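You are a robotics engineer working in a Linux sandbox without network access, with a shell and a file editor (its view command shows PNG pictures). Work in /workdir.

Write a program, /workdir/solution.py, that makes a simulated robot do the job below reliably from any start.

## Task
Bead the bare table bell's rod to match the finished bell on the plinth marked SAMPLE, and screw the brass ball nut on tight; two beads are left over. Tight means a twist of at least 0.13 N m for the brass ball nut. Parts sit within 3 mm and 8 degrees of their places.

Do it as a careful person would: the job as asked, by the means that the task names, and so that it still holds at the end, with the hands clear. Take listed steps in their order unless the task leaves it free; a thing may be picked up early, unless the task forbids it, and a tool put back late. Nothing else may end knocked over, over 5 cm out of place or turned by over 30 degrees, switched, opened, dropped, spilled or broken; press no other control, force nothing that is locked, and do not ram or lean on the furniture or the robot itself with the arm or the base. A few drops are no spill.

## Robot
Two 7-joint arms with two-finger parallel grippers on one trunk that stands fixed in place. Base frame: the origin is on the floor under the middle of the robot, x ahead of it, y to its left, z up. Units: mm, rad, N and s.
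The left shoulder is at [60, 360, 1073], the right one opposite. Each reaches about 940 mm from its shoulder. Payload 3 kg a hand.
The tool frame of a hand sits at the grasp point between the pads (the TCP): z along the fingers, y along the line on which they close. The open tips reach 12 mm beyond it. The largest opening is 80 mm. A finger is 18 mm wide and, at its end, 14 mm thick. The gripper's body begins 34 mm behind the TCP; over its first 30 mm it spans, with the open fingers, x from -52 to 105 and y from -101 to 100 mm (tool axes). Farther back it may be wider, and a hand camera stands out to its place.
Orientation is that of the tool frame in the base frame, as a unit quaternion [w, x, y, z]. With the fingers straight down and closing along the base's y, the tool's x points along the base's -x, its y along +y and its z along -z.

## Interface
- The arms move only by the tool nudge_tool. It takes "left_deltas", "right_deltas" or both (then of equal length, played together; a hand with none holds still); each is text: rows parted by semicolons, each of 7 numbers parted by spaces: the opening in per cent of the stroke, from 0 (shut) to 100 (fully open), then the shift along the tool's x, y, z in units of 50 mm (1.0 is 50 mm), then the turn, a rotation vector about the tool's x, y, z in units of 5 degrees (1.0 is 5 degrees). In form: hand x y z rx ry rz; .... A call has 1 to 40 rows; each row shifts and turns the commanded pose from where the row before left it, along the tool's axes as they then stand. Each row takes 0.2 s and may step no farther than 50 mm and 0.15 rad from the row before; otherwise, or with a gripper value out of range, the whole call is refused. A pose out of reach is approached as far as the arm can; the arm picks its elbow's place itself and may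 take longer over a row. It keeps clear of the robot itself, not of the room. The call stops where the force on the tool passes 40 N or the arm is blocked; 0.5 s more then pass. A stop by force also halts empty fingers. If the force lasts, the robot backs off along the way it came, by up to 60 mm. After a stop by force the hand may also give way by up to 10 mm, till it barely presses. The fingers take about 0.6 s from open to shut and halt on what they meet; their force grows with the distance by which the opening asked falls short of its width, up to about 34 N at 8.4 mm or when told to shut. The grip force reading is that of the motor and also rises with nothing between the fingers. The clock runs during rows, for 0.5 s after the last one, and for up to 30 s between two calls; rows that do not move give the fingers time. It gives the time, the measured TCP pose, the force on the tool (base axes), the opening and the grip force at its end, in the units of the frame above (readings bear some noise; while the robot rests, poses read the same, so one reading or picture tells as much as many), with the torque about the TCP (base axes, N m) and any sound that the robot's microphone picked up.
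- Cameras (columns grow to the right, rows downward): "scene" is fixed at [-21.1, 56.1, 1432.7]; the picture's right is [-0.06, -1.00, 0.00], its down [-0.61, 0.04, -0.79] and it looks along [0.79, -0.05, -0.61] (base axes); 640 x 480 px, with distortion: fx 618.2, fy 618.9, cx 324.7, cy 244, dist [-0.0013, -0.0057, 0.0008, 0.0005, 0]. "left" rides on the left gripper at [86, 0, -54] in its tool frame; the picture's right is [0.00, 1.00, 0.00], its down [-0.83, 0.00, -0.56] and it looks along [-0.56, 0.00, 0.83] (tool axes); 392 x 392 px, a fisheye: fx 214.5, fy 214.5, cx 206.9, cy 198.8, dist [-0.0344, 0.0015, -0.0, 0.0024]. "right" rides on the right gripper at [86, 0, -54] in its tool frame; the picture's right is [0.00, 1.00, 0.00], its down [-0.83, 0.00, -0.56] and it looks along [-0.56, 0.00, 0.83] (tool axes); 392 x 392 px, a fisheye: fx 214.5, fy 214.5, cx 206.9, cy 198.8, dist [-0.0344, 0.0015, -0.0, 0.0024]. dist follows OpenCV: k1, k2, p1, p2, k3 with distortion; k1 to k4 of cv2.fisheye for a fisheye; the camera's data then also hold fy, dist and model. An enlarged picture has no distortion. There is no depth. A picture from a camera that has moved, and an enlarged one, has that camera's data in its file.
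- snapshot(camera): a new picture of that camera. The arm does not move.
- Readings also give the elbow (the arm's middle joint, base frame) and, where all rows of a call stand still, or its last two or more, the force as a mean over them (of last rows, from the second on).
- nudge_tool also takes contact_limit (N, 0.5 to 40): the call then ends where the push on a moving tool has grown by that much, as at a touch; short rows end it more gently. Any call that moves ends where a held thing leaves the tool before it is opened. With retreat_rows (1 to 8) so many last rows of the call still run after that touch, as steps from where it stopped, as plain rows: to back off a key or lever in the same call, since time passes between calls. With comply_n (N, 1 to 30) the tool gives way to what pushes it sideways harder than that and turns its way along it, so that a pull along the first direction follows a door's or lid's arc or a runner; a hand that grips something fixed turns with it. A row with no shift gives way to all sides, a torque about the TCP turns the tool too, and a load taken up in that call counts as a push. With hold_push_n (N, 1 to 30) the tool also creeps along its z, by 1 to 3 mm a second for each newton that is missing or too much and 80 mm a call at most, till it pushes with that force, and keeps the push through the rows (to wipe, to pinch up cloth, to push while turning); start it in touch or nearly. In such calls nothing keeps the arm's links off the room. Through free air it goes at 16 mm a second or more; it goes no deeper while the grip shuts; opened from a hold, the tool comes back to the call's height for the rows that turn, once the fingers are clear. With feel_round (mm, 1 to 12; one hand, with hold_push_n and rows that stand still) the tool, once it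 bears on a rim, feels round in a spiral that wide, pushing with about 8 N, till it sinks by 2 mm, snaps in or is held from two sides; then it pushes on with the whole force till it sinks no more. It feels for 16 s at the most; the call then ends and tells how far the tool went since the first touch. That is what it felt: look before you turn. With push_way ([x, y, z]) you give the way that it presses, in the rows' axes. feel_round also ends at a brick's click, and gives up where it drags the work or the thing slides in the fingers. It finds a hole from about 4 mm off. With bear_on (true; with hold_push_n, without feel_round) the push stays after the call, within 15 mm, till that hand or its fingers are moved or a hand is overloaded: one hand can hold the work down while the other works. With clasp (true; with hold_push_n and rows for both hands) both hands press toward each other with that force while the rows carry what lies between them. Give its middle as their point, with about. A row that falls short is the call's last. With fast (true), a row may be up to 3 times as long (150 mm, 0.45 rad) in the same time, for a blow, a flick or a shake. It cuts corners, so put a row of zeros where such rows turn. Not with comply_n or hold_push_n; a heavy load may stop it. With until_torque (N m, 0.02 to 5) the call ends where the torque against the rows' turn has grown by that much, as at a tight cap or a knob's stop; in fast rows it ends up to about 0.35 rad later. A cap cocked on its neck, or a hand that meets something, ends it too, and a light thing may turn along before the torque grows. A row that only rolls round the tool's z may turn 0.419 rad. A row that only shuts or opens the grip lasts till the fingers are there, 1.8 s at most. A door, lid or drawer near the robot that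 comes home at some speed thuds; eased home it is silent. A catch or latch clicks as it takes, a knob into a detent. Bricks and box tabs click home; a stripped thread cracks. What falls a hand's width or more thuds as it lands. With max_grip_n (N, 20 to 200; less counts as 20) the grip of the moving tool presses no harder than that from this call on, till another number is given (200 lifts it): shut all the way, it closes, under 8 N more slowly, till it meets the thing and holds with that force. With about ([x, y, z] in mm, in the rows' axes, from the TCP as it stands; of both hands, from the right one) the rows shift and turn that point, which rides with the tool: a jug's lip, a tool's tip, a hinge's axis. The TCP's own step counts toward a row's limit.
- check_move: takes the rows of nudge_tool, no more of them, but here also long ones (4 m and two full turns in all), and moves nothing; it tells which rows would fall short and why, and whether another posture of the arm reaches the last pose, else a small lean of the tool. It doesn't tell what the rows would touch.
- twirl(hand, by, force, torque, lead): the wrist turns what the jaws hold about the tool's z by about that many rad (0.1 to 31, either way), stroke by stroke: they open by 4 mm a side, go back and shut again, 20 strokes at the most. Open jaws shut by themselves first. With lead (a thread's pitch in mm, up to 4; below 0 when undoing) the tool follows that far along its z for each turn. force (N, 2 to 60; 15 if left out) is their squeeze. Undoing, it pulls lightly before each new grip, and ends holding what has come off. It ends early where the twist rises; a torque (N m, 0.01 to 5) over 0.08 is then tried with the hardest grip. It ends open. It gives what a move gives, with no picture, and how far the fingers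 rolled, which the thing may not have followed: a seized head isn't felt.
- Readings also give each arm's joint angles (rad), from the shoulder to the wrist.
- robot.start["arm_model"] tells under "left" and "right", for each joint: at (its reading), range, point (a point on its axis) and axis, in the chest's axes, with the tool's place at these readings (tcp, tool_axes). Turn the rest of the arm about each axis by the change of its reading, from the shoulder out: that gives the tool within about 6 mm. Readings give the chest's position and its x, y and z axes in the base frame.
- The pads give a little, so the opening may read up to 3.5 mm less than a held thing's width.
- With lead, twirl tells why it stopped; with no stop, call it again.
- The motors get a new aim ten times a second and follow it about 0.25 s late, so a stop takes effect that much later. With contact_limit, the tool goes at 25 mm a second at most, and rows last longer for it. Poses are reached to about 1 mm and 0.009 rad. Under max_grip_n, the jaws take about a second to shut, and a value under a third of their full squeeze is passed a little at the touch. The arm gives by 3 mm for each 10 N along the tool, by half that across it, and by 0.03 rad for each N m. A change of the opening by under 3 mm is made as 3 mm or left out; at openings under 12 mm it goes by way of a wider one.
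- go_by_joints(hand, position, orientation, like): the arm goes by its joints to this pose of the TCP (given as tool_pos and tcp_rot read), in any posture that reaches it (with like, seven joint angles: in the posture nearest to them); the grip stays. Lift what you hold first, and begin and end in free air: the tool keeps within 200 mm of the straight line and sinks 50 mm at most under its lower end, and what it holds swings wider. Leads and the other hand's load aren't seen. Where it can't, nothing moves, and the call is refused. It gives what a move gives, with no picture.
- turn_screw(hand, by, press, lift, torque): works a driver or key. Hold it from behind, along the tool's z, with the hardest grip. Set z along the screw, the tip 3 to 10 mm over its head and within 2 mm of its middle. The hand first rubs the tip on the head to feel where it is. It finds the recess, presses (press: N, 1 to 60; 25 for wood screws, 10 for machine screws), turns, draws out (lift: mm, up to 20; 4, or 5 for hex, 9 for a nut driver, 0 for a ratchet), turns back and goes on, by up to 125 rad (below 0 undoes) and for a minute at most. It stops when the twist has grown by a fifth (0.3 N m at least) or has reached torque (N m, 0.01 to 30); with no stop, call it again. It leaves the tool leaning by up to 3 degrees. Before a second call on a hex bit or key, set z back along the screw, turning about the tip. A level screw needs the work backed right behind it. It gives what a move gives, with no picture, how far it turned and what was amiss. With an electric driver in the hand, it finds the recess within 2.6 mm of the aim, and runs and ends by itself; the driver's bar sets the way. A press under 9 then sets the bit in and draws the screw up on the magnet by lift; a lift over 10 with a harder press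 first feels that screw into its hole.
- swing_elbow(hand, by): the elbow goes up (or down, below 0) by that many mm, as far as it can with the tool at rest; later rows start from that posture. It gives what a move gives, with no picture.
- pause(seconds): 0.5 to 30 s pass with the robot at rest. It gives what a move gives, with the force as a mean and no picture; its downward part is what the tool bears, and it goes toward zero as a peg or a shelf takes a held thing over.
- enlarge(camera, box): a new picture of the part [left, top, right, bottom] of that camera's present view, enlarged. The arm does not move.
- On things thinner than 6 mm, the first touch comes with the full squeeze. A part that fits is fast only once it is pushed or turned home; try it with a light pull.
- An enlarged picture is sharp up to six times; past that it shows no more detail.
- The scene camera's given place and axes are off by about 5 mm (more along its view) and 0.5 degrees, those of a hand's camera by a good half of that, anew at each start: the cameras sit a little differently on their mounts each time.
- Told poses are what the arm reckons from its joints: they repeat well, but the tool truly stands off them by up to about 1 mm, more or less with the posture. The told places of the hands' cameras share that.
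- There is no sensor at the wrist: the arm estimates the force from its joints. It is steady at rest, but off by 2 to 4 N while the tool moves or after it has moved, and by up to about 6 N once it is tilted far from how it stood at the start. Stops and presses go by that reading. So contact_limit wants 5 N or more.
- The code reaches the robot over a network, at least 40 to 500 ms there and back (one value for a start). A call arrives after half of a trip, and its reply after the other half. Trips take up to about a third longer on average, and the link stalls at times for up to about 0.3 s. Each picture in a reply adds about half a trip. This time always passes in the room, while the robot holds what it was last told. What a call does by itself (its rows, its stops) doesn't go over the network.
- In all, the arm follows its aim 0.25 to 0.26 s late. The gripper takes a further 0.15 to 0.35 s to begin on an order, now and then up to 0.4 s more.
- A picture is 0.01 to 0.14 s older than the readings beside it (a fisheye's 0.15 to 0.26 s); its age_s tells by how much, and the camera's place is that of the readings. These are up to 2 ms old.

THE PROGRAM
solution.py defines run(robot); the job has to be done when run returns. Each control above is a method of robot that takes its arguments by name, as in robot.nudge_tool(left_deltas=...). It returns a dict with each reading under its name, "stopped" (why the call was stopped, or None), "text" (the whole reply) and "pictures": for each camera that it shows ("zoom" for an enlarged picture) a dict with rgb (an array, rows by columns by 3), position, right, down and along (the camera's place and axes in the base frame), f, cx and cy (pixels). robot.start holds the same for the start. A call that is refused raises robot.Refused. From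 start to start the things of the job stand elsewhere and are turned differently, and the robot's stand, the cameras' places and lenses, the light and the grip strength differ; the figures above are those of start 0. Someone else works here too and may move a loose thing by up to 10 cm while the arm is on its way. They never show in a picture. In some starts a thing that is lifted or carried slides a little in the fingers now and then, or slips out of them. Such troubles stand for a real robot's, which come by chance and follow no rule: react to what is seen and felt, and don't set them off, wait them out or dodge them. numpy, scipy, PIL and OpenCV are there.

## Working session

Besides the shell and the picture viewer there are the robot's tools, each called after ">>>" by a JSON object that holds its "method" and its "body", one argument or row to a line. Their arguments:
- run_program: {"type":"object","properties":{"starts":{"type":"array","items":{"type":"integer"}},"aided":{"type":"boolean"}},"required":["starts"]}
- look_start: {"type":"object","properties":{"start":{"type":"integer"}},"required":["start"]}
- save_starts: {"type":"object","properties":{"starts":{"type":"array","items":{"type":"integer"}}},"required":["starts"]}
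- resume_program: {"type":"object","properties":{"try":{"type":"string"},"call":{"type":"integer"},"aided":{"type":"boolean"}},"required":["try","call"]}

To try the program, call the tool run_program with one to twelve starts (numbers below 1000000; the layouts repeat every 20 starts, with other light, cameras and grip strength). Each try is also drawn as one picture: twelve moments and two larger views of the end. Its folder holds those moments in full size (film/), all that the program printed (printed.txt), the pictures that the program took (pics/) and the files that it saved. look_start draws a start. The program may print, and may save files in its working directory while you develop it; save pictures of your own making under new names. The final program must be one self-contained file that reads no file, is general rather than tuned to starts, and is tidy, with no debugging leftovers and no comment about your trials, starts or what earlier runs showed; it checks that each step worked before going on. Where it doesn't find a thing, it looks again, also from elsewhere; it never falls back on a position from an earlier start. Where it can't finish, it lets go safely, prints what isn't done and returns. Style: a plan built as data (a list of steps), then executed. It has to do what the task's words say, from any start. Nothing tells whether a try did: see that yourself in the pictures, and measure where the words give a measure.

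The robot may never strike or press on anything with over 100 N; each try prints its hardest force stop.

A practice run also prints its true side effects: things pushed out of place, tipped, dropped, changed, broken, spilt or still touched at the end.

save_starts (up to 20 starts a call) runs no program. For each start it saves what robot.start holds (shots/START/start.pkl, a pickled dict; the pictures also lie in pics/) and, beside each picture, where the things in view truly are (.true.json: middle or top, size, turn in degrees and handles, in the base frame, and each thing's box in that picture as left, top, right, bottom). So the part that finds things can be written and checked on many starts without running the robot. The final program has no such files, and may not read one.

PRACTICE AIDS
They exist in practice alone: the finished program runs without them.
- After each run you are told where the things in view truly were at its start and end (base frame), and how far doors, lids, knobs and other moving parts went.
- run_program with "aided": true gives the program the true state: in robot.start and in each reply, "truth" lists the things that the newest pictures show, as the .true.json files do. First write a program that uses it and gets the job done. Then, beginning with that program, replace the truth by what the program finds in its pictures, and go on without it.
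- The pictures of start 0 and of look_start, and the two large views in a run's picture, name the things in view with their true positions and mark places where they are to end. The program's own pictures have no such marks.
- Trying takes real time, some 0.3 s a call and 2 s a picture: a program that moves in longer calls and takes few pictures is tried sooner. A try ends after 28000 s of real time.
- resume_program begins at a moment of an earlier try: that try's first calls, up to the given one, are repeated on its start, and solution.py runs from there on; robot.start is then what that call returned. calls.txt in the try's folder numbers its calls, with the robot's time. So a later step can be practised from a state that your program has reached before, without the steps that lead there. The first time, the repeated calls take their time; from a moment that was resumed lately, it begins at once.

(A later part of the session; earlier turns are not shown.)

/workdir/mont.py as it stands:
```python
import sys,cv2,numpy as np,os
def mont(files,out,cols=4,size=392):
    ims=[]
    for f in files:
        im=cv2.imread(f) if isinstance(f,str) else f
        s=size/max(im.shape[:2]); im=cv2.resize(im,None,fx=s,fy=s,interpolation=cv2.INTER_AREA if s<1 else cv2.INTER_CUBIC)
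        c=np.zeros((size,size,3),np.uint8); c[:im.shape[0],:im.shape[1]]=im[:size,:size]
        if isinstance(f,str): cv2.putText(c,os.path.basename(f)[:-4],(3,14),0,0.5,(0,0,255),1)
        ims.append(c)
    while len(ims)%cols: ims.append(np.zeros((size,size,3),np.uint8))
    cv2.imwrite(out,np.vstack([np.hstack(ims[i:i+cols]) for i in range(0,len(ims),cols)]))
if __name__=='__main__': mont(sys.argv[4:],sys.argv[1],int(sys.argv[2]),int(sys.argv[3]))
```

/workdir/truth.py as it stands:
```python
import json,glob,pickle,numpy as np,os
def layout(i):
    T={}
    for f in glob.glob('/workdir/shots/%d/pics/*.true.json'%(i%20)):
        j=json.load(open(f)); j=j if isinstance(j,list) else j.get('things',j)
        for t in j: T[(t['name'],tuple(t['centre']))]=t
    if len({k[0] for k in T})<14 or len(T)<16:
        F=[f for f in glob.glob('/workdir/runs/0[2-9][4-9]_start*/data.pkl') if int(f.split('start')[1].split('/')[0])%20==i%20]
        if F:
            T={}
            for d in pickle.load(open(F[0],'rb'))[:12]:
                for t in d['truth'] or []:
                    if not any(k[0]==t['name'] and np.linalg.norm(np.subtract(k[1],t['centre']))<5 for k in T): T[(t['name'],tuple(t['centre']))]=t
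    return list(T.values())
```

>>> {"method": "run_program", "body": {
  "starts": [96,61,62,63,72,73],
  "aided": true
}}

```text
start 96: the program ran to its end; ended at 1384 s after 950 calls; force stops 0; side effects: none; picture: runs/037_start96/film.png
truly, at the start (base frame, mm): bare table bell middle [598.0, -78.0, 835.0], turned -93.0 degrees; brass collar middle [655.0, 292.0, 765.0], turned 152.0 degrees; large red bead middle [543.0, 253.0, 771.0], turned 10.0 degrees; white disc bead middle [549.0, 200.0, 765.0], turned 30.0 degrees; teal faceted bead middle [704.0, 125.0, 778.0], turned 104.0 degrees; white disc bead middle [699.0, 70.0, 773.0], turned -5.0 degrees; small yellow bead middle [516.0, 109.0, 767.0], turned -175.0 degrees; brass ball nut middle [519.0, 54.0, 770.0], turned -179.0 degrees; finished sample bell middle [677.0, -190.0, 868.0], turned -95.0 degrees; purple faceted bead middle [625.0, 149.0, 778.0], turned -90.0 degrees; sample plinth middle [677.0, -190.0, 773.0], turned -95.0 degrees; small blue bead middle [571.0, 41.0, 775.0], turned -90.0 degrees; green bead board middle [625.0, 95.0, 764.0], turned -90.0 degrees; trinket dish middle [805.0, -95.0, 772.0], turned -90.0 degrees
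truly, at the end (base frame, mm): bare table bell middle [598.0, -76.0, 835.0], turned -107.0 degrees; brass collar middle [598.0, -76.0, 821.0], turned -19.0 degrees; large red bead middle [598.0, -77.0, 837.0], turned 88.0 degrees; white disc bead middle [598.0, -77.0, 883.0], turned 9.0 degrees; teal faceted bead middle [598.0, -76.0, 868.0], turned -168.0 degrees; white disc bead middle [598.0, -77.0, 853.0], turned 75.0 degrees; small yellow bead middle [598.0, -76.0, 895.0], turned -99.0 degrees; brass ball nut middle [598.0, -76.0, 913.0], turned 15.0 degrees
truly, parts that move: kitchen scale tare button slides from 0 (shut) to 2 (open) mm: -0 at the start, -0 to -0 on the way, -0 at the end
86 The sample has, from the bottom: brass collar, red bead, white disc, teal bead, white disc, yellow bead
266 thread bead 1: the right hand was stopped: stopped in row 4 (right hand): the held thing left the tool; the commanded pose is now the measured one
1384 The bell is beaded like the sample and its nut is tight.

start 61: the program ran to its end; ended at 1334 s after 836 calls; force stops 0; side effects: none; picture: runs/037_start61/film.png
truly, at the start (base frame, mm): bare table bell middle [545.0, -209.0, 835.0], turned -2.0 degrees; brass collar middle [582.0, 65.0, 765.0], turned -33.0 degrees; large red bead middle [676.0, 56.0, 771.0], turned -41.0 degrees; white disc bead middle [478.0, 75.0, 765.0], turned 37.0 degrees; teal faceted bead middle [712.0, -78.0, 770.0], turned -78.0 degrees; white disc bead middle [653.0, -137.0, 773.0], turned -34.0 degrees; small yellow bead middle [521.0, -55.0, 775.0], turned -90.0 degrees; brass ball nut middle [474.0, -85.0, 770.0], turned 40.0 degrees; finished sample bell middle [598.0, -351.0, 868.0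], turned -93.0 degrees; purple faceted bead middle [575.0, -1.0, 778.0], turned -90.0 degrees; sample plinth middle [598.0, -351.0, 773.0], turned -93.0 degrees; small blue bead middle [521.0, -109.0, 775.0], turned -90.0 degrees; green bead board middle [575.0, -55.0, 764.0], turned -90.0 degrees; kitchen scale tare button middle [744.0, -25.0, 779.0], slid to -0.0 (shut 0.0, open 2.0); kitchen scale middle [830.0, 30.0, 769.0], turned -90.0 degrees
truly, at the end (base frame, mm): bare table bell middle [545.0, -207.0, 835.0], turned -10.0 degrees; brass collar middle [545.0, -207.0, 821.0], turned -168.0 degrees; large red bead middle [545.0, -207.0, 837.0], turned 17.0 degrees; white disc bead middle [545.0, -207.0, 853.0], turned 108.0 degrees; teal faceted bead middle [545.0, -207.0, 868.0], turned 58.0 degrees; white disc bead middle [545.0, -207.0, 883.0], turned 37.0 degrees; small yellow bead middle [545.0, -207.0, 895.0], turned -11.0 degrees; brass ball nut middle [545.0, -207.0, 913.0], turned -123.0 degrees; finished sample bell middle [598.0, -351.0, 868.0], turned -93.0 degrees; sample plinth middle [598.0, -351.0, 773.0], turned -93.0 degrees
truly, parts that move: kitchen scale tare button slides from 0 (shut) to 2 (open) mm: -0 at the start, -0 to -0 on the way, -0 at the end
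70 The sample has, from the bottom: brass collar, red bead, white disc, teal bead, white disc, yellow bead
661 thread bead 4: the teal bead is no longer where it was
1334 The bell is beaded like the sample and its nut is tight.

start 62: the program ran to its end; ended at 1224 s after 756 calls; force stops 0; side effects: none; picture: runs/037_start62/film.png
truly, at the start (base frame, mm): bare table bell middle [424.0, -172.0, 835.0], turned -15.0 degrees; brass collar middle [537.0, -193.0, 765.0], turned 180.0 degrees; large red bead middle [508.0, 149.0, 771.0], turned -26.0 degrees; white disc bead middle [379.0, 126.0, 765.0], turned 150.0 degrees; teal faceted bead middle [586.0, 28.0, 770.0], turned -127.0 degrees; white disc bead middle [564.0, -61.0, 773.0], turned 15.0 degrees; small yellow bead middle [429.0, 8.0, 775.0], turned -91.0 degrees; brass ball nut middle [460.0, 175.0, 770.0], turned -128.0 degrees; finished sample bell middle [500.0, -285.0, 868.0], turned -93.0 degrees; trinket dish middle [655.0, -195.0, 772.0], turned -90.0 degrees; gift tag middle [680.0, -312.0, 760.0], turned 0.0 degrees; rubber stamp middle [765.0, -175.0, 799.0], turned 0.0 degrees; sample plinth middle [500.0, -285.0, 773.0], turned -93.0 degrees; plain wooden heart middle [810.0, -300.0, 764.0], turned -90.0 degrees; trinket dish middle [655.0, -75.0, 772.0], turned -90.0 degrees; felt dauber middle [875.0, -200.0, 793.0], turned -90.0 degrees
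truly, at the end (base frame, mm): bare table bell middle [424.0, -169.0, 835.0], turned -24.0 degrees; brass collar middle [424.0, -169.0, 821.0], turned 77.0 degrees; large red bead middle [423.0, -169.0, 837.0], turned 48.0 degrees; white disc bead middle [423.0, -169.0, 883.0], turned -127.0 degrees; teal faceted bead middle [423.0, -169.0, 868.0], turned -5.0 degrees; white disc bead middle [423.0, -169.0, 853.0], turned 108.0 degrees; small yellow bead middle [423.0, -169.0, 895.0], turned 4.0 degrees; brass ball nut middle [424.0, -169.0, 913.0], turned 69.0 degrees; finished sample bell middle [500.0, -285.0, 868.0], turned -93.0 degrees; sample plinth middle [500.0, -285.0, 773.0], turned -93.0 degrees; magnifying glass middle [695.0, -750.0, 959.0], turned -86.0 degrees
truly, parts that move: kitchen scale tare button slides from 0 (shut) to 2 (open) mm: -0 at the start, -0 to -0 on the way, -0 at the end; ink pad lid turns from 0 (shut) to 180 (open) degrees: 180 at the start, 180 to 180 on the way, 180 at the end
78 The sample has, from the bottom: brass collar, red bead, white disc, teal bead, white disc, yellow bead
1224 The bell is beaded like the sample and its nut is tight.

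start 63: the program ran to its end; ended at 1861 s after 946 calls; force stops 0; side effects: none; picture: runs/037_start63/film.png
truly, at the start (base frame, mm): bare table bell middle [618.0, -58.0, 835.0], turned -80.0 degrees; brass collar middle [492.0, -73.0, 765.0], turned 139.0 degrees; large red bead middle [708.0, 145.0, 772.0], turned -16.0 degrees; white disc bead middle [593.0, 266.0, 765.0], turned -86.0 degrees; teal faceted bead middle [625.0, 109.0, 778.0], turned -159.0 degrees; white disc bead middle [637.0, 65.0, 773.0], turned -94.0 degrees; small yellow bead middle [493.0, -13.0, 767.0], turned 28.0 degrees; brass ball nut middle [732.0, 85.0, 770.0], turned -53.0 degrees; finished sample bell middle [561.0, -178.0, 868.0], turned -79.0 degrees; purple faceted bead middle [591.0, 176.0, 778.0], turned -94.0 degrees; green bead board middle [587.0, 122.0, 764.0], turned -94.0 degrees; small blue bead middle [530.0, 72.0, 775.0], turned -94.0 degrees; sample plinth middle [561.0, -178.0, 773.0], turned -79.0 degrees; kitchen scale tare button middle [744.0, 125.0, 779.0], slid to -0.0 (shut 0.0, open 2.0); kitchen scale middle [830.0, 180.0, 769.0], turned -90.0 degrees; trinket dish middle [755.0, 25.0, 772.0], turned -90.0 degrees
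truly, at the end (base frame, mm): bare table bell middle [621.0, -56.0, 835.0], turned -104.0 degrees; brass collar middle [621.0, -56.0, 821.0], turned 27.0 degrees; large red bead middle [621.0, -55.0, 837.0], turned 10.0 degrees; white disc bead middle [621.0, -55.0, 883.0], turned -24.0 degrees; teal faceted bead middle [621.0, -55.0, 868.0], turned -90.0 degrees; white disc bead middle [621.0, -55.0, 853.0], turned -97.0 degrees; small yellow bead middle [621.0, -55.0, 895.0], turned 98.0 degrees; brass ball nut middle [621.0, -56.0, 913.0], turned 5.0 degrees; finished sample bell middle [561.0, -178.0, 868.0], turned -79.0 degrees
truly, parts that move: kitchen scale tare button slides from 0 (shut) to 2 (open) mm: -0 at the start, -0 to -0 on the way, -0 at the end
101 The sample has, from the bottom: brass collar, red bead, white disc, teal bead, white disc, yellow bead
1064 start the nut: something is in the way to the ball nut
1110 start the nut: something is in the way to the ball nut
1156 start the nut: something is in the way to the ball nut
1202 start the nut: something is in the way to the ball nut
1248 start the nut: something is in the way to the ball nut
1861 The bell is beaded like the sample and its nut is tight.

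start 72: the program ran to its end; ended at 1247 s after 853 calls; force stops 0; side effects: none; picture: runs/037_start72/film.png
truly, at the start (base frame, mm): bare table bell middle [736.0, -161.0, 835.0], turned -79.0 degrees; brass collar middle [622.0, 148.0, 765.0], turned 21.0 degrees; large red bead middle [712.0, 129.0, 771.0], turned 140.0 degrees; white disc bead middle [568.0, 66.0, 765.0], turned 173.0 degrees; teal faceted bead middle [777.0, 11.0, 770.0], turned 171.0 degrees; white disc bead middle [763.0, -62.0, 770.0], turned 126.0 degrees; small yellow bead middle [621.0, -5.0, 775.0], turned -90.0 degrees; brass ball nut middle [645.0, -214.0, 770.0], turned 26.0 degrees; finished sample bell middle [665.0, -299.0, 868.0], turned -99.0 degrees; sample plinth middle [665.0, -299.0, 773.0], turned -99.0 degrees; small blue bead middle [621.0, -59.0, 775.0], turned -90.0 degrees; purple faceted bead middle [675.0, 49.0, 778.0], turned -90.0 degrees; green bead board middle [675.0, -5.0, 764.0], turned -90.0 degrees
truly, at the end (base frame, mm): bare table bell middle [734.0, -160.0, 835.0], turned -90.0 degrees; brass collar middle [734.0, -160.0, 821.0], turned 93.0 degrees; large red bead middle [734.0, -160.0, 837.0], turned 131.0 degrees; white disc bead middle [734.0, -160.0, 853.0], turned -109.0 degrees; teal faceted bead middle [734.0, -160.0, 868.0], turned -111.0 degrees; white disc bead middle [734.0, -160.0, 883.0], turned -33.0 degrees; small yellow bead middle [734.0, -160.0, 895.0], turned -18.0 degrees; brass ball nut middle [734.0, -160.0, 913.0], turned 148.0 degrees; finished sample bell middle [665.0, -299.0, 868.0], turned -99.0 degrees
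truly, parts that move: kitchen scale tare button slides from 0 (shut) to 2 (open) mm: -0 at the start, -0 to -0 on the way, -0 at the end
68 The sample has, from the bottom: brass collar, red bead, white disc, teal bead, white disc, yellow bead
1247 The bell is beaded like the sample and its nut is tight.

start 73: the program ran to its end; ended at 3660 s after 2029 calls; force stops 0; side effects: none; picture: runs/037_start73/film.png
truly, at the start (base frame, mm): bare table bell middle [526.0, -7.0, 835.0], turned -19.0 degrees; brass collar middle [608.0, 56.0, 770.0], turned -90.0 degrees; large red bead middle [554.0, 321.0, 771.0], turned 4.0 degrees; white disc bead middle [646.0, 254.0, 765.0], turned -82.0 degrees; teal faceted bead middle [612.0, 147.0, 778.0], turned -90.0 degrees; white disc bead middle [640.0, 95.0, 773.0], turned -135.0 degrees; small yellow bead middle [463.0, 111.0, 769.0], turned 63.0 degrees; brass ball nut middle [626.0, -34.0, 770.0], turned -170.0 degrees; purple faceted bead middle [575.0, 199.0, 778.0], turned -90.0 degrees; green bead board middle [575.0, 145.0, 764.0], turned -90.0 degrees; finished sample bell middle [595.0, -130.0, 868.0], turned -104.0 degrees; small blue bead middle [521.0, 91.0, 775.0], turned -90.0 degrees; kitchen scale tare button middle [744.0, 175.0, 779.0], slid to -0.0 (shut 0.0, open 2.0); sample plinth middle [595.0, -130.0, 773.0], turned -104.0 degrees; kitchen scale middle [830.0, 230.0, 769.0], turned -90.0 degrees; trinket dish middle [755.0, 75.0, 772.0], turned -90.0 degrees
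truly, at the end (base frame, mm): bare table bell middle [524.0, -5.0, 835.0], turned -75.0 degrees; brass collar middle [524.0, -5.0, 821.0], turned 27.0 degrees; large red bead middle [525.0, -5.0, 837.0], turned -50.0 degrees; white disc bead middle [525.0, -5.0, 883.0], turned -79.0 degrees; teal faceted bead middle [525.0, -5.0, 868.0], turned -48.0 degrees; white disc bead middle [525.0, -5.0, 853.0], turned -85.0 degrees; small yellow bead middle [524.0, -5.0, 895.0], turned 122.0 degrees; brass ball nut middle [524.0, -5.0, 913.0], turned 150.0 degrees; magnifying glass middle [795.0, -600.0, 959.0], turned -86.0 degrees
truly, parts that move: kitchen scale tare button slides from 0 (shut) to 2 (open) mm: -0 at the start, -0 to -0 on the way, -0 at the end
112 The sample has, from the bottom: brass collar, red bead, white disc, teal bead, white disc, yellow bead
282 thread bead 1: the brass collar does not show in the fingers
844 thread bead 1: the brass collar will not stand up
1372 thread bead 1: the brass collar will not stand up
1901 thread bead 1: the brass collar will not stand up
3660 The bell is beaded like the sample and its nut is tight.
```

```bash
cd /workdir; sed -n '/== start the nut/,/== run the nut/p' runs/037_start63/log.txt | grep -v "bell_peaks" | cut -c1-260
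```

```text
1000.8 #141 == start the nut
1010.9 #141 joints left [0.171, -0.845, -0.689, 2.63, -0.513, 1.267, -0.164] -> [-0.461, -0.606, 0.0, 2.627, -0.003, 1.121, -0.459] [380.2, 519.8, 1080.0]
1032.3 #145 joints left [-0.319, 0.56, 0.838, 1.571, -0.436, 1.208, -0.574] -> [-0.464, -0.609, 0.003, 2.63, 0.003, 1.119, -0.464] [379.7, 519.2, 1080.0]
1040.9 #147 fit <look_at brass collar c[732.79  84.09 770.67] a[ 0.28 -0.01  0.96] lean16 e0.67 h-0.07 
1040.9 #147 fit <look_at yellow bead c[732.02  84.11 774.08] a[ 0.29 -0.83  0.48] lean61 e0.41 h-0.01 
1040.9 #147 fit <look_at ball nut c[732.06  84.16 768.86] a[-0.13  0.74 -0.66] lean48 e0.75 h0.08 
1040.9 #147 first_in_reach <pick [-51.97, left, P([732.03  84.37 778.9 ] y-80 t-20), 31.90] (1.9s)
1060.4 #148 refine <pick ball nut c[731.31  84.5  770.85] a[-0.13  0.74 -0.66] lean48 e0.54 h0.00 
1063.8 #148 STOP nudge_tool stopped in row 8 (left hand): the force on the tool changed by as much as was asked; the commanded pose now lies on the row's line, as far along as the tool got [381.5, -520.0, 1082.4] [732.7, 85.7, 793.2] [-0.8, -0.8, 0.0] [-0.4, 0
1063.8 #148 >> start the nut: something is in the way to the ball nut
1088.5 #154 fit <look_at ball nut c[732.05  84.33 768.8 ] a[-0.38  0.92  0.05] lean87 e0.84 h0.00 
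1088.5 #154 first_in_reach <pick [-36.50, left, P([733.    82.02 773.98] y-68 t0), 31.90] 
1106.6 #155 refine <pick ball nut c[731.59  83.7  770.49] a[-0.38  0.92  0.05] lean87 e0.73 h0.00 
1109.5 #155 STOP nudge_tool stopped in row 6 (left hand): the force on the tool changed by as much as was asked; the commanded pose now lies on the row's line, as far along as the tool got [381.6, -520.0, 1082.3] [733.7, 82.0, 790.7] [-0.1, -1.3, -1.4] [-0.4, 
1109.5 #155 >> start the nut: something is in the way to the ball nut
1133.9 #161 fit <look_at ball nut c[732.07  84.1  768.84] a[-0.15  0.76 -0.63] lean51 e0.76 h0.08 
1133.9 #161 first_in_reach <pick [-50.45, left, P([732.35  82.65 779.36] y-79 t10), 31.90] (1.7s)
1152.2 #162 refine <pick ball nut c[731.27  83.97 770.59] a[-0.15  0.76 -0.63] lean51 e0.60 h0.00 
1155.6 #162 STOP nudge_tool stopped in row 9 (left hand): the force on the tool changed by as much as was asked; the commanded pose now lies on the row's line, as far along as the tool got [381.6, -520.0, 1082.3] [733.6, 82.1, 789.2] [1.6, 0.0, -1.1] [-0.2, 1.
1155.6 #162 >> start the nut: something is in the way to the ball nut
1180.4 #168 fit <look_at ball nut c[731.93  84.3  768.66] a[-0.4   0.91 -0.05] lean87 e0.83 h0.00 
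1180.4 #168 first_in_reach <pick [-39.22, left, P([732.5   83.   777.33] y-66 t-10), 27.90] (1.8s)
1198.5 #169 refine <pick ball nut c[731.42  84.04 770.48] a[-0.4   0.91 -0.05] lean87 e0.68 h0.00 
1201.5 #169 STOP nudge_tool stopped in row 7 (left hand): the force on the tool changed by as much as was asked; the commanded pose now lies on the row's line, as far along as the tool got [381.6, -520.0, 1082.4] [733.8, 82.1, 792.2] [-0.8, -0.4, 0.7] [0.2, 0.
1201.5 #169 >> start the nut: something is in the way to the ball nut
1226.3 #175 fit <look_at ball nut c[731.9   84.25 768.47] a[-0. -0.  1.] lean0 e0.86 h0.00 
1226.3 #175 first_in_reach <pick [-27.98, left, P([731.9   84.25 773.5 ] y-90 t0), 31.90] (1.7s)
1243.8 #176 refine <pick ball nut c[731.4   84.08 770.33] a[0. 0. 1.] lean0 e0.61 h0.00 
1247.7 #176 STOP nudge_tool stopped in row 11 (left hand): the force on the tool changed by as much as was asked; the commanded pose now lies on the row's line, as far along as the tool got [381.5, -520.0, 1082.4] [733.5, 83.6, 783.0] [1.2, 0.0, -0.2] [0.6, 0.
1247.7 #176 >> start the nut: something is in the way to the ball nut
1271.8 #182 fit <look_at ball nut c[731.95  84.25 768.18] a[ 0. -0.  1.] lean0 e0.87 h0.00 
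1271.8 #182 first_in_reach <pick [-3.19, left, P([731.63  81.77 776.5 ] y83 t0), 31.90] (1.6s)
1288.0 #183 refine <pick ball nut c[731.3   85.06 770.36] a[-0. -0.  1.] lean0 e0.73 h0.00 
1298.1 #184 refine <pick ball nut c[731.17  85.23 770.26] a[0. 0. 1.] lean0 e0.56 h0.00 
1298.1 #184 refine <pick ball nut c[731.94  84.25 770.64] a[0. 0. 1.] lean0 e0.17 h0.00 
1300.4 #184 shut left 20.5 41.6 [731.36  81.68 776.66]
1302.4 #185 in_fingers <pick ball nut c[-2.75  0.08  5.92] a[ 0. -0. -1.] lean0 e0.52 h0.00 
1324.5 #188 first_in_reach <stand_up P([548.71 132.22 783.45] y-190 t0) (1.9s)
1372.0 #192 joints right [-0.11, 0.513, 1.021, 1.724, -0.471, 1.171, -0.534] -> [-0.476, -0.607, 0.012, 2.628, 0.005, 1.119, -0.468] [379.5, -520.2, 1080.2]
1380.9 #194 fit <look_at ball nut c[547.03 133.23 775.78] a[ 0. -0.  1.] lean0 e0.82 h0.00 
1380.9 #194 first_in_reach <pick [13.89, right, P([547.03 133.23 781.5 ] y195 t0), 31.90] (2.8s)
1397.7 #195 refine <pick ball nut c[546.22 132.92 776.2 ] a[-0. -0.  1.] lean0 e0.92 h0.00 
1403.0 #196 refine <pick ball nut c[546.49 133.16 776.45] a[-0.  0.  1.] lean0 e0.92 h0.00 
1403.0 #196 refine <pick ball nut c[547.02 133.23 776.82] a[-0. -0.  1.] lean0 e0.89 h0.00 
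1405.3 #196 shut right 20.5 41.2 [547.07 133.52 781.32]
1407.0 #197 in_fingers <pick ball nut c[-0.1  -0.01  4.5 ] a[ 0.    0.01 -1.  ] lean0 e0.99 h0.00 
1410.4 #197 free_arc <nut_arc [-76.74, 223.26] 
1428.4 #200 refine <find_rod rod c[619.53 -58.79 910.21] a[-0.  0.  1.] lean0 e0.91 h0.00 
1428.4 #200 find_rod <sight_rod [619.53 -58.79 910.21] 
1428.4 #200 in_fingers <offer ball nut c[-0.1  -0.02  4.45] a[ 0.    0.01 -1.  ] lean0 e0.68 h0.00 
1439.3 #200 STOP nudge_tool stopped in row 7 (right hand): the force on the tool changed by as much as was asked; the commanded pose now lies on the row's line, as far along as the tool got [618.5, -57.6, 921.6] [379.0, 519.0, 1078.2] [0.5, 0.4, -0.1] [0.9, 0.
1439.3 #200 offer <start_nut 2.65 (45.0s)
1439.3 #200 free_arc <nut_arc [-76.71, 223.29] 
1462.5 #202 refine <on_rod ball nut c[620.96 -56.32 915.24] a[ 0. -0.  1.] lean0 e0.91 h0.00 
1462.5 #202 == run the nut down
```

```bash
cd /workdir; sed -n '/== thread bead 1/,/== thread bead 2/p' runs/037_start73/log.txt | grep -v "bell_peaks\|ball nut\|yellow\|joints" | cut -c1-170 | head -90; cat t_show.py t_tr.py
```

```text
 112.5 #18 == thread bead 1
 134.2 #24 fit <look_at brass collar c[625.35 -34.48 765.74] a[ 0.09  0.33 -0.94] lean20 e0.64 h-0.09 
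 155.2 #30 fit <look_at brass collar c[607.46  54.65 769.04] a[ 0.03 -0.39  0.92] lean23 e0.78 h0.26 
 155.2 #30 first_in_reach <pick [-2.95, right, P([607.65  52.51 776.18] y95 t25), 32.00] (2.2s)
 173.3 #31 refine <pick brass collar c[607.53  54.31 772.48] a[ 0.03 -0.39  0.92] lean23 e0.99 h0.29 
 184.4 #32 refine <pick brass collar c[607.53  54.61 772.12] a[ 0.03 -0.39  0.92] lean23 e0.98 h0.30 
 184.4 #32 refine <pick brass collar c[607.4   55.51 770.75] a[ 0.03 -0.39  0.92] lean23 e0.84 h0.31 
 186.5 #32 shut right 21.1 26.3 [607.29  52.06 776.38]
 188.2 #33 in_fingers <pick brass collar c[-5.3   0.09  3.59] a[ 0.75  0.   -0.66] lean49 e0.81 h0.32 
 211.2 #36 first_in_reach <stand_up P([545.35 143.74 784.35] y151 t45) (1.6s)
 254.5 #42 fit <look_at brass collar c[545.23 142.17 771.8 ] a[ 0.25 -0.18 -0.95] lean18 e0.70 h0.22 
 254.5 #42 first_in_reach <pick [-23.27, right, P([545.23 142.17 781.5 ] y-14 t0), 32.50] (1.9s)
 270.2 #43 refine <pick brass collar c[550.77 141.42 769.46] a[ 0.25 -0.18 -0.95] lean18 e0.22 h0.24 
 277.6 #44 refine <pick brass collar c[547.09 142.49 772.02] a[ 0.25 -0.18 -0.95] lean18 e0.24 h0.19 
 277.6 #44 refine <pick brass collar c[545.23 142.17 773.93] a[ 0.25 -0.18 -0.95] lean18 e0.15 h0.21 
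 279.8 #44 shut right 20.7 26.4 [545.39 142.12 781.38]
 281.5 #45 >> thread bead 1: the brass collar does not show in the fingers
 319.3 #51 fit <look_at brass collar c[545.1  141.51 771.3 ] a[ 0.25 -0.18 -0.95] lean18 e0.72 h0.22 
 319.3 #51 first_in_reach <pick [-23.28, right, P([545.1  141.51 781.5 ] y196 t0), 32.70] (1.7s)
 334.7 #52 refine <pick brass collar c[541.56 140.98 770.12] a[ 0.25 -0.18 -0.95] lean18 e0.39 h0.14 
 344.3 #53 refine <pick brass collar c[537.89 139.73 769.62] a[ 0.25 -0.18 -0.95] lean18 e0.32 h0.12 
 344.3 #53 refine <pick brass collar c[545.09 141.51 775.7 ] a[ 0.25 -0.18 -0.95] lean18 e0.30 h-0.01 
 346.4 #53 shut right 20.6 25.6 [544.39 141.01 781.72]
 348.2 #54 in_fingers <pick brass collar c[0.52 1.72 5.9 ] a[0.18 0.25 0.95] lean18 e0.45 h-0.21 
 368.3 #57 first_in_reach <stand_up P([531.07 147.17 784.35] y152 t45) (1.8s)
 411.3 #63 fit <look_at brass collar c[540.39 141.87 771.82] a[-0.3  -0.03 -0.95] lean17 e0.71 h0.20 
 411.3 #63 first_in_reach <pick [-23.37, right, P([540.39 141.87 781.5 ] y-14 t0), 32.40] (2.2s)
 426.9 #64 refine <pick brass collar c[544.41 141.36 769.44] a[-0.3  -0.03 -0.95] lean17 e0.64 h0.18 
 437.5 #65 refine <pick brass collar c[547.16 140.13 769.49] a[-0.3  -0.03 -0.95] lean17 e0.55 h0.10 
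 437.5 #65 refine <pick brass collar c[540.39 141.87 774.99] a[-0.3  -0.03 -0.95] lean17 e0.37 h0.02 
 439.7 #65 shut right 21.0 25.7 [540.56 140.64 781.83]
 441.4 #66 in_fingers <pick brass collar c[ 0.03 -0.82  6.84] a[ 0.28 -0.11  0.95] lean17 e0.54 h-0.00 
 461.7 #69 first_in_reach <stand_up P([529.57 155.03 784.35] y152 t45) 
 501.4 #75 fit <look_at brass collar c[539.39 148.78 771.77] a[-0.3  -0.02 -0.95] lean18 e0.74 h0.21 
 501.4 #75 first_in_reach <pick [-23.30, right, P([539.39 148.78 781.5 ] y-13 t0), 32.40] (2.2s)
 517.0 #76 refine <pick brass collar c[543.53 148.24 769.64] a[-0.3  -0.02 -0.95] lean18 e0.65 h0.18 
 527.9 #77 refine <pick brass collar c[545.84 147.2  769.97] a[-0.3  -0.02 -0.95] lean18 e0.53 h0.09 
 527.9 #77 refine <pick brass collar c[539.39 148.78 775.12] a[-0.3  -0.02 -0.95] lean18 e0.36 h-0.00 
 530.2 #77 shut right 20.6 26.7 [539.56 149.12 781.26]
 531.9 #78 in_fingers <pick brass collar c[-0.14 -0.88  6.14] a[ 0.29 -0.09  0.95] lean18 e0.52 h-0.02 
 552.3 #81 first_in_reach <stand_up P([530.08 155.44 784.35] y152 t45) 
 592.2 #87 fit <look_at brass collar c[537.19 149.35 771.99] a[-0.27  0.1  -0.96] lean17 e0.72 h0.22 
 592.2 #87 first_in_reach <pick [-23.45, right, P([537.19 149.35 781.5 ] y-13 t0), 32.20] (2.0s)
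 607.8 #88 refine <pick brass collar c[542.08 149.14 768.6 ] a[-0.27  0.1  -0.96] lean17 e0.60 h0.19 
 618.5 #89 refine <pick brass collar c[544.12 148.87 769.52] a[-0.27  0.1  -0.96] lean17 e0.47 h0.10 
 618.5 #89 refine <pick brass collar c[537.19 149.35 773.89] a[-0.27  0.1  -0.96] lean17 e0.30 h0.10 
 620.5 #89 shut right 20.8 25.7 [537.76 149.58 782.05]
 622.3 #90 in_fingers <pick brass collar c[-1.27  0.09  8.17] a[0.28 0.03 0.96] lean17 e0.54 h-0.00 
 642.5 #93 first_in_reach <stand_up P([529.97 155.85 785.09] y152 t45) 
 682.5 #99 fit <look_at brass collar c[540.03 150.26 771.82] a[-0.3  -0.04 -0.95] lean18 e0.73 h0.20 
 682.5 #99 first_in_reach <pick [-23.31, right, P([540.03 150.26 781.5 ] y-13 t0), 32.50] (1.6s)
 697.8 #100 refine <pick brass collar c[543.54 149.96 769.8 ] a[-0.3  -0.04 -0.95] lean18 e0.63 h0.18 
 708.5 #101 refine <pick brass collar c[546.33 149.17 770.02] a[-0.3  -0.04 -0.95] lean18 e0.52 h0.09 
 708.5 #101 refine <pick brass collar c[540.03 150.26 774.94] a[-0.3  -0.04 -0.95] lean18 e0.27 h0.00 
 710.7 #101 shut right 20.8 25.6 [539.94 149.91 780.91]
 712.4 #102 in_fingers <pick brass collar c[-0.31 -1.01  5.97] a[ 0.28 -0.11  0.95] lean18 e0.51 h-0.01 
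 732.6 #105 first_in_reach <stand_up P([530.24 154.47 784.35] y152 t45) 
 772.6 #111 fit <look_at brass collar c[539.49 148.78 771.94] a[-0.3  -0.05 -0.95] lean18 e0.74 h0.21 
 772.6 #111 first_in_reach <pick [-23.35, right, P([539.49 148.78 781.5 ] y-13 t0), 32.50] (1.9s)
 788.3 #112 refine <pick brass collar c[543.44 148.26 769.75] a[-0.3  -0.05 -0.95] lean18 e0.63 h0.17 
 799.0 #113 refine <pick brass collar c[545.96 147.54 769.78] a[-0.3  -0.05 -0.95] lean18 e0.55 h0.10 
 799.0 #113 refine <pick brass collar c[539.49 148.78 774.82] a[-0.3  -0.05 -0.95] lean18 e0.24 h0.05 
 801.1 #113 shut right 20.8 26.5 [539.12 148.51 782.07]
 802.8 #114 in_fingers <pick brass collar c[-1.05 -0.99  7.25] a[ 0.28 -0.1   0.96] lean17 e0.53 h-0.01 
 823.6 #117 first_in_reach <stand_up P([529.91 155.41 784.35] y152 t45) 
 843.7 #117 >> thread bead 1: the brass collar will not stand up
 863.9 #123 fit <look_at brass collar c[538.96 148.59 772.04] a[-0.3  -0.04 -0.95] lean18 e0.73 h0.21 
 863.9 #123 first_in_reach <pick [-23.34, right, P([538.96 148.59 781.5 ] y-13 t0), 32.50] (1.8s)
 879.6 #124 refine <pick brass collar c[543.13 148.32 769.65] a[-0.3  -0.04 -0.95] lean18 e0.61 h0.18 
 890.2 #125 refine <pick brass collar c[545.51 147.15 769.83] a[-0.3  -0.04 -0.95] lean18 e0.55 h0.10 
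 890.2 #125 refine <pick brass collar c[538.96 148.6  774.87] a[-0.3  -0.04 -0.95] lean18 e0.22 h0.07 
 892.5 #125 shut right 20.6 26.0 [539.33 148.62 781.77]
 894.2 #126 in_fingers <pick brass collar c[-0.52 -1.37  6.8 ] a[ 0.28 -0.1   0.95] lean17 e0.53 h-0.03 
 914.9 #129 first_in_reach <stand_up P([529.68 155.1  784.35] y152 t45) 
 954.8 #135 fit <look_at brass collar c[539.   148.91 772.04] a[-0.3  -0.04 -0.95] lean18 e0.74 h0.22 
 954.8 #135 first_in_reach <pick [-23.33, right, P([539.   148.91 781.5 ] y-13 t0), 32.50] (2.0s)
 970.3 #136 refine <pick brass collar c[543.14 148.43 769.5 ] a[-0.3  -0.04 -0.95] lean18 e0.63 h0.17 
 975.4 #137 refine <pick brass collar c[545.47 147.31 769.87] a[-0.3  -0.04 -0.95] lean18 e0.55 h0.09 
 975.4 #137 refine <pick brass collar c[539.01 148.92 775.08] a[-0.3  -0.04 -0.95] lean18 e0.38 h-0.00 
 977.5 #137 shut right 21.0 26.0 [538.84 149.05 781.22]
 979.1 #138 in_fingers <pick brass collar c[-0.4  -1.15  6.24] a[ 0.28 -0.11  0.95] lean18 e0.52 h-0.02 
 999.4 #141 first_in_reach <stand_up P([530.06 155.15 784.35] y152 t45) 
1039.0 #147 fit <look_at brass collar c[539.34 149.39 771.92] a[-0.09  0.29 -0.95] lean18 e0.71 h0.23 
1039.0 #147 first_in_reach <pick [-23.34, right, P([539.34 149.39 781.5 ] y-13 t0), 32.70] (2.1s)
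1054.1 #148 refine <pick brass collar c[543.02 149.19 769.95] a[-0.09  0.29 -0.95] lean18 e0.33 h0.19 
1064.9 #149 refine <pick brass collar c[547.07 148.41 768.86] a[-0.09  0.29 -0.95] lean18 e0.27 h0.13 
1064.9 #149 refine <pick brass collar c[539.35 149.39 772.79] a[-0.09  0.29 -0.95] lean18 e0.36 h0.10 
1067.0 #149 shut right 20.6 25.9 [539.57 149.14 782.06]
1068.7 #150 in_fingers <pick brass collar c[ 1.86 -2.47  9.28] a[0.15 0.26 0.95] lean18 e0.40 h-0.21 
1089.3 #153 first_in_reach <stand_up P([526.13 155.72 784.35] y152 t45) 
"""t_show.py run start idx... : montage of pictures with truth"""
import sys
from dl import *
from mont import mont
D=load(int(sys.argv[2]),sys.argv[1]); ims=[]
for i in sys.argv[3:]:
    im=D[int(i)]['v'].rgb[...,::-1].copy(); cv2.putText(im,i+' '+D[int(i)]['tag'],(3,14),0,0.5,(0,0,255),1); ims.append(im)
mont(ims,'v/m.png',4,392)
"""t_tr.py run start : changes of the true places of the loose parts over the pictures"""
import pickle,glob,sys,numpy as np
from dl import KN
for n in sys.argv[2:]:
    D=pickle.load(open(glob.glob('runs/%s_start%s/data.pkl'%(sys.argv[1],n))[0],'rb')); known={}; out=[]
    for i,d in enumerate(D):
        for t in d['truth'] or []:
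            if t['name'] in KN or t['name']=='bare table bell':
                c=np.array(t['centre']); L=known.setdefault(t['name'],[])
                if c[2]>800 and t['name']!='bare table bell': continue
                if not any(np.linalg.norm(c-o)<6 and abs(t['tilt']-k)<10 for o,k in L):
                    if len(L)>=(2 if 'white' in t['name'] else 1) or t['tilt']>5: out.append('#%d %s %s(%d,%d,%d) tilt%d'%(i,d['tag'][:7],t['name'].split()[-2],*c,t['tilt']))
                    L.append((c,t['tilt']))
    print(n,'; '.join(out))
```

```bash
cd /workdir; grep -h "camera_" runs/037_start73/log.txt runs/037_start63/log.txt | cut -c1-120; python3 t_tr.py 037 73 63 96 | cut -c1-1500; python3 t_show.py 037 73 24 26 28 30 31 32 36 38 40 42 43 44; sed -n '/== thread bead 1/,/== thread bead 2/p' runs/037_start73/log.txt | grep -v "bell_peaks\|ball nut\|yellow\|joints\|refine" | cut -c1-170 | tail -28
```

```text
   0.0 #2 camera_shift <place_camera [-0.65 -0.04  1.01 -0.    0.    0.01] 
   4.6 #4 camera_shift <place_camera [ 0.96 -0.25  2.48  0.   -0.   -0.  ] 
  84.9 #15 camera_mount <aim_camera [ 0.99 -0.27  2.49 -0.01 -0.03 -0.01] 
2298.0 #315 camera_mount <aim_camera [-0.92  0.45  0.78  0.31  0.4   0.49] 
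   0.0 #2 camera_shift <place_camera [ 1.37 -1.57 -5.55  0.   -0.   -0.01] 
   5.3 #4 camera_shift <place_camera [ 1.4   0.11 -2.56 -0.    0.    0.  ] 
  72.7 #15 camera_mount <aim_camera [ 1.37  0.25 -2.62  0.09  0.05  0.07] 
 251.9 #42 camera_mount <aim_camera [ 1.08 -1.31 -5.67  0.16 -0.01 -0.44] 
73 #0 place_c brass(608,56,770) tilt30; #0 place_c yellow(463,111,769) tilt119; #36 look_at brass(545,143,773) tilt0; #69 look_at brass(541,150,773) tilt0; #297 look_at brass(535,149,773) tilt0; #327 look_at red(535,156,779) tilt0; #384 look_at disc(534,157,773) tilt0; #411 look_at yellow(576,142,775) tilt180; #438 look_at ball(583,105,778) tilt0
63 #0 place_c red(708,145,772) tilt169; #54 look_at red(548,132,779) tilt180; #111 look_at disc(548,133,773) tilt0; #188 look_at ball(546,133,778) tilt0
96 #45 look_at brass(584,105,773) tilt0; #107 look_at red(585,105,779) tilt0; #149 look_at faceted(585,106,778) tilt0
1858.8 #257 shut right 21.0 26.1 [537.78 150.07 781.37]
1860.5 #258 in_fingers <pick brass collar c[-0.69 -0.57  6.48] a[ 0.29 -0.06  0.96] lean17 e0.52 h-0.01 
1881.0 #261 first_in_reach <stand_up P([530.36 154.9  784.35] y152 t45) 
1901.0 #261 >> thread bead 1: the brass collar will not stand up
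1921.1 #267 fit <look_at brass collar c[538.82 147.93 771.85] a[-0.29 -0.06 -0.95] lean17 e0.73 h0.21 
1921.1 #267 first_in_reach <pick [-23.38, right, P([538.82 147.93 781.5 ] y-13 t0), 32.50] (2.1s)
1949.3 #269 shut right 20.8 26.4 [538.76 148.3  780.78]
1951.0 #270 in_fingers <pick brass collar c[-0.33 -1.21  5.81] a[ 0.27 -0.12  0.96] lean17 e0.51 h-0.02 
1971.4 #273 first_in_reach <stand_up P([530.26 154.23 784.35] y152 t45) 
2010.7 #279 fit <look_at brass collar c[537.84 149.18 771.85] a[-0.1   0.27 -0.96] lean17 e0.68 h0.24 
2010.7 #279 first_in_reach <pick [-23.43, right, P([537.84 149.18 781.5 ] y-13 t0), 32.70] (1.9s)
2038.8 #281 shut right 21.1 26.4 [537.95 148.68 781.13]
2040.5 #282 in_fingers <pick brass collar c[ 1.13 -2.9   8.52] a[0.16 0.24 0.96] lean17 e0.40 h-0.20 
2060.9 #285 first_in_reach <stand_up P([526.86 154.11 784.35] y152 t45) 
2100.6 #291 fit <look_at brass collar c[536.94 148.51 771.44] a[-0.1   0.28 -0.96] lean17 e0.70 h0.23 
2100.6 #291 first_in_reach <pick [-23.40, right, P([536.94 148.51 781.5 ] y-13 t0), 32.70] (1.5s)
2128.7 #293 shut right 20.8 25.6 [537.6  148.94 780.75]
2130.4 #294 in_fingers <pick brass collar c[ 2.28 -2.77  8.13] a[0.16 0.25 0.96] lean17 e0.40 h-0.23 
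2150.7 #297 first_in_reach <stand_up P([526.44 154.48 784.35] y152 t45) 
2190.1 #303 fit <look_at brass collar c[534.11 148.39 774.87] a[-0. -0.  1.] lean0 e0.62 h0.25 
2190.1 #303 first_in_reach <pick [12.69, right, P([534.11 148.39 781.5 ] y-13 t0), 32.00] (1.7s)
2214.4 #305 shut right 20.8 26.2 [534.16 148.11 781.83]
2216.1 #306 in_fingers <pick brass collar c[ 0.24 -0.1   8.4 ] a[ 0. -0. -1.] lean0 e0.64 h0.28 
2240.1 #309 find_rod <sight_rod [524.87  -7.53 911.09] 
2240.1 #309 in_fingers <offer brass collar c[ 0.24 -0.1   8.32] a[ 0. -0. -1.] lean0 e0.86 h0.26 
2250.6 #309 offer <thread 6.28 (35.9s)
2255.7 #310 bell_scores <thread [0.94] 
2271.6 #312 == thread bead 2
```

View /workdir/v/m.png

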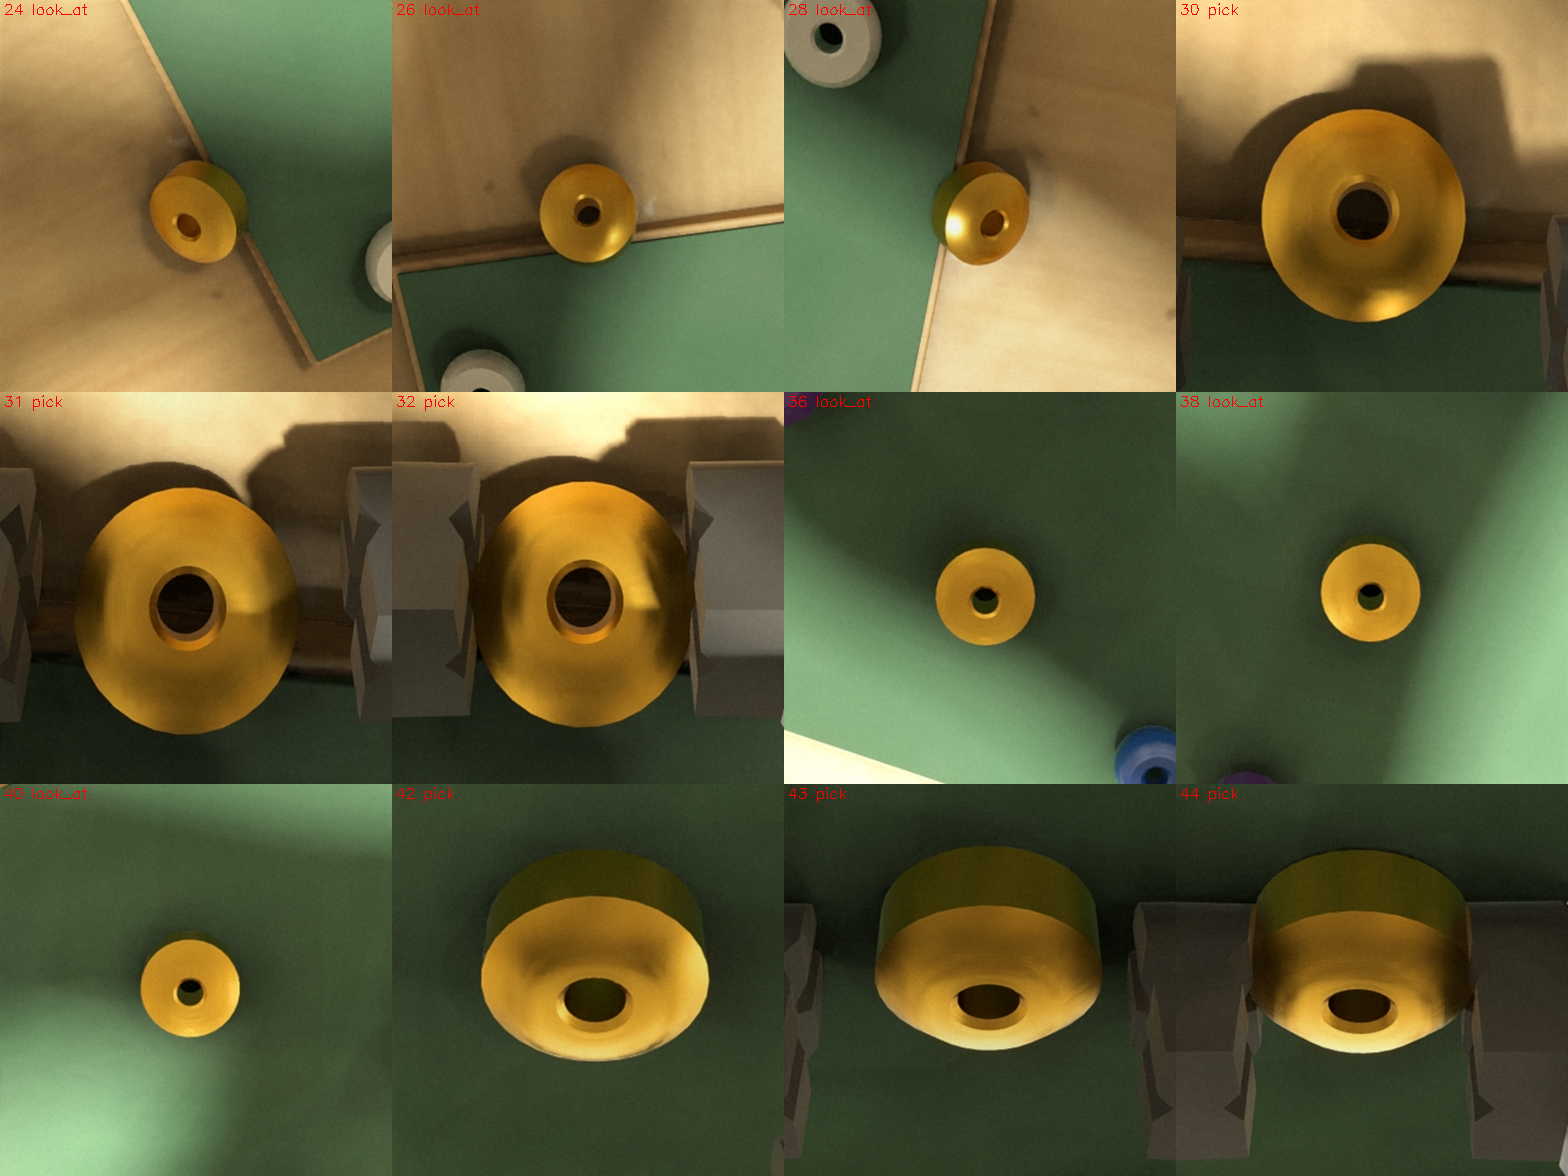

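```bash
cd /workdir; python3 t_show.py 037 63 141 142 144 146 147 154 161 168 175 182 183 184; cat t_fit.py t_gr.py
```

```text
import pickle,sys,os
os.environ['OMP_NUM_THREADS']='1';os.environ['OPENBLAS_NUM_THREADS']='1'
from dl import *
import lib
from lib import *
from multiprocessing import Pool
cv2.setNumThreads(1)
np.set_printoptions(precision=2,suppress=True,linewidth=160)
S=pickle.load(open('looks.pkl','rb'))
def one(i):
    s=S[i]; k=KN[s['t']['name']]; g=np.array(s['t']['centre'],float)-(UP if k is NUT else 0); vs=s['views']; res={}
    for kind in [x for x in KINDS if x.colour==k.colour]:
        c,sc=spot_near(kind,vs,at(g+[2,-2,0],TABLE+kind.foot),18.0,np.arange(0,25,3.))
        if sc>.25: res[kind.name]=fit(kind,vs,c)
    p=res.get(k.name)
    if p is None: return (k.name,s['run'],None)
    other=max([credit(q) for n,q in res.items() if n!=k.name],default=0)
    tilt=s['t']['tilt']; tilt=min(tilt,180-tilt) if k.reversible else tilt
    flip=0
    if k is COLLAR and tilt<5:
        a,b=(refine(Part(k,g,ax),vs,(2,1.5,1,.8,.8),False) for ax in(UP,-UP)); flip=a.score-b.score
    return (k.name,s['run']+s['hand'][0],p.centre-g,between(p.axis,UP)-tilt,tilt,p.edge,p.hole,credit(p)-other,flip)
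if __name__=='__main__':
    R=Pool().map(one,range(len(S)))
    for k in KINDS:
        r=[x for x in R if x[0]==k.name and x[2] is not None]
        if not r: continue
        e=np.array([x[2] for x in r]); print('%-12s n%d dz %.1f sd %.1f max %.1f xy max %.1f | lean err max %.0f | edge min %.2f hole min %.2f margin min %.2f'%(k.name,len(r),e[:,2].mean(),e[:,2].std(),abs(e[:,2]).max(),np.hypot(e[:,0],e[:,1]).max(),max(abs(x[3]) for x in r),min(x[5] for x in r),min(x[6] for x in r),min(x[7] for x in r)))
    print('flip',np.array([x[8] for x in R if x[2] is not None and x[8]]))
    for x in R:
        if x[2] is None or abs(x[3])>7 or abs(x[2][2])>3 or x[7]<.1: print('  ',x[:3],np.array(x[3:]))
"""grasp choices in all layouts, from the truth (no clutter)"""
from truth import layout
from dl import *
from lib import *
import time
class R:
    start={'pictures':{'left':None,'right':None}}
link=Link(R); H=[Hand(link,s) for s in('right','left')]
for i in range(20):
    L=layout(i); g=lambda n:[t for t in L if t['name']==n][0]
    if not all(any(t['name']==n for t in L) for n in('green bead board','bare table bell','finished sample bell')): print(i,'?'); continue
    b=g('green bead board'); board=cv2.boxPoints((tuple(b['centre'][:2]),(165,165),b.get('turn',b.get('yaw',0))))
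    bells=(at(g('bare table bell')['centre'],TABLE),at(g('finished sample bell')['centre'],PLINTH_TOP)); out=[]
    for t in L:
        if t['name'] in KN and 'purple' not in t['name'] and 'blue' not in t['name']:
            k=KN[t['name']]; c=np.array(t['centre'],float)-(k is NUT)*UP; tl=min(t['tilt'],180-t['tilt'])
            p=steadied(Part(k,c,np.array([np.sin(np.radians(tl)),0,np.cos(np.radians(tl))])))
            t0=time.time(); G=Ground(c,200.,board,bells); O=sorted(grasps(H[0],p,G)+grasps(H[1],p,G),key=lambda o:-o.merit)
            o=O[0]
            if o.merit<8 or o.hand.side=='left' or o.pose.tilt: out.append('%s(%d) %s y%.0f t%d m%.0f d%s'%(k.name.split()[0],tl,o.hand.side[0],o.pose.yaw-o.hand.middle_yaw(c),o.pose.tilt,o.merit,(attitude(o.pose.yaw,o.pose.tilt).T@(p.centre-o.pose.pos))[::2].round(1)))
    print(i,'%.1fs'%(time.time()-t0),'; '.join(out))
print(b)
```

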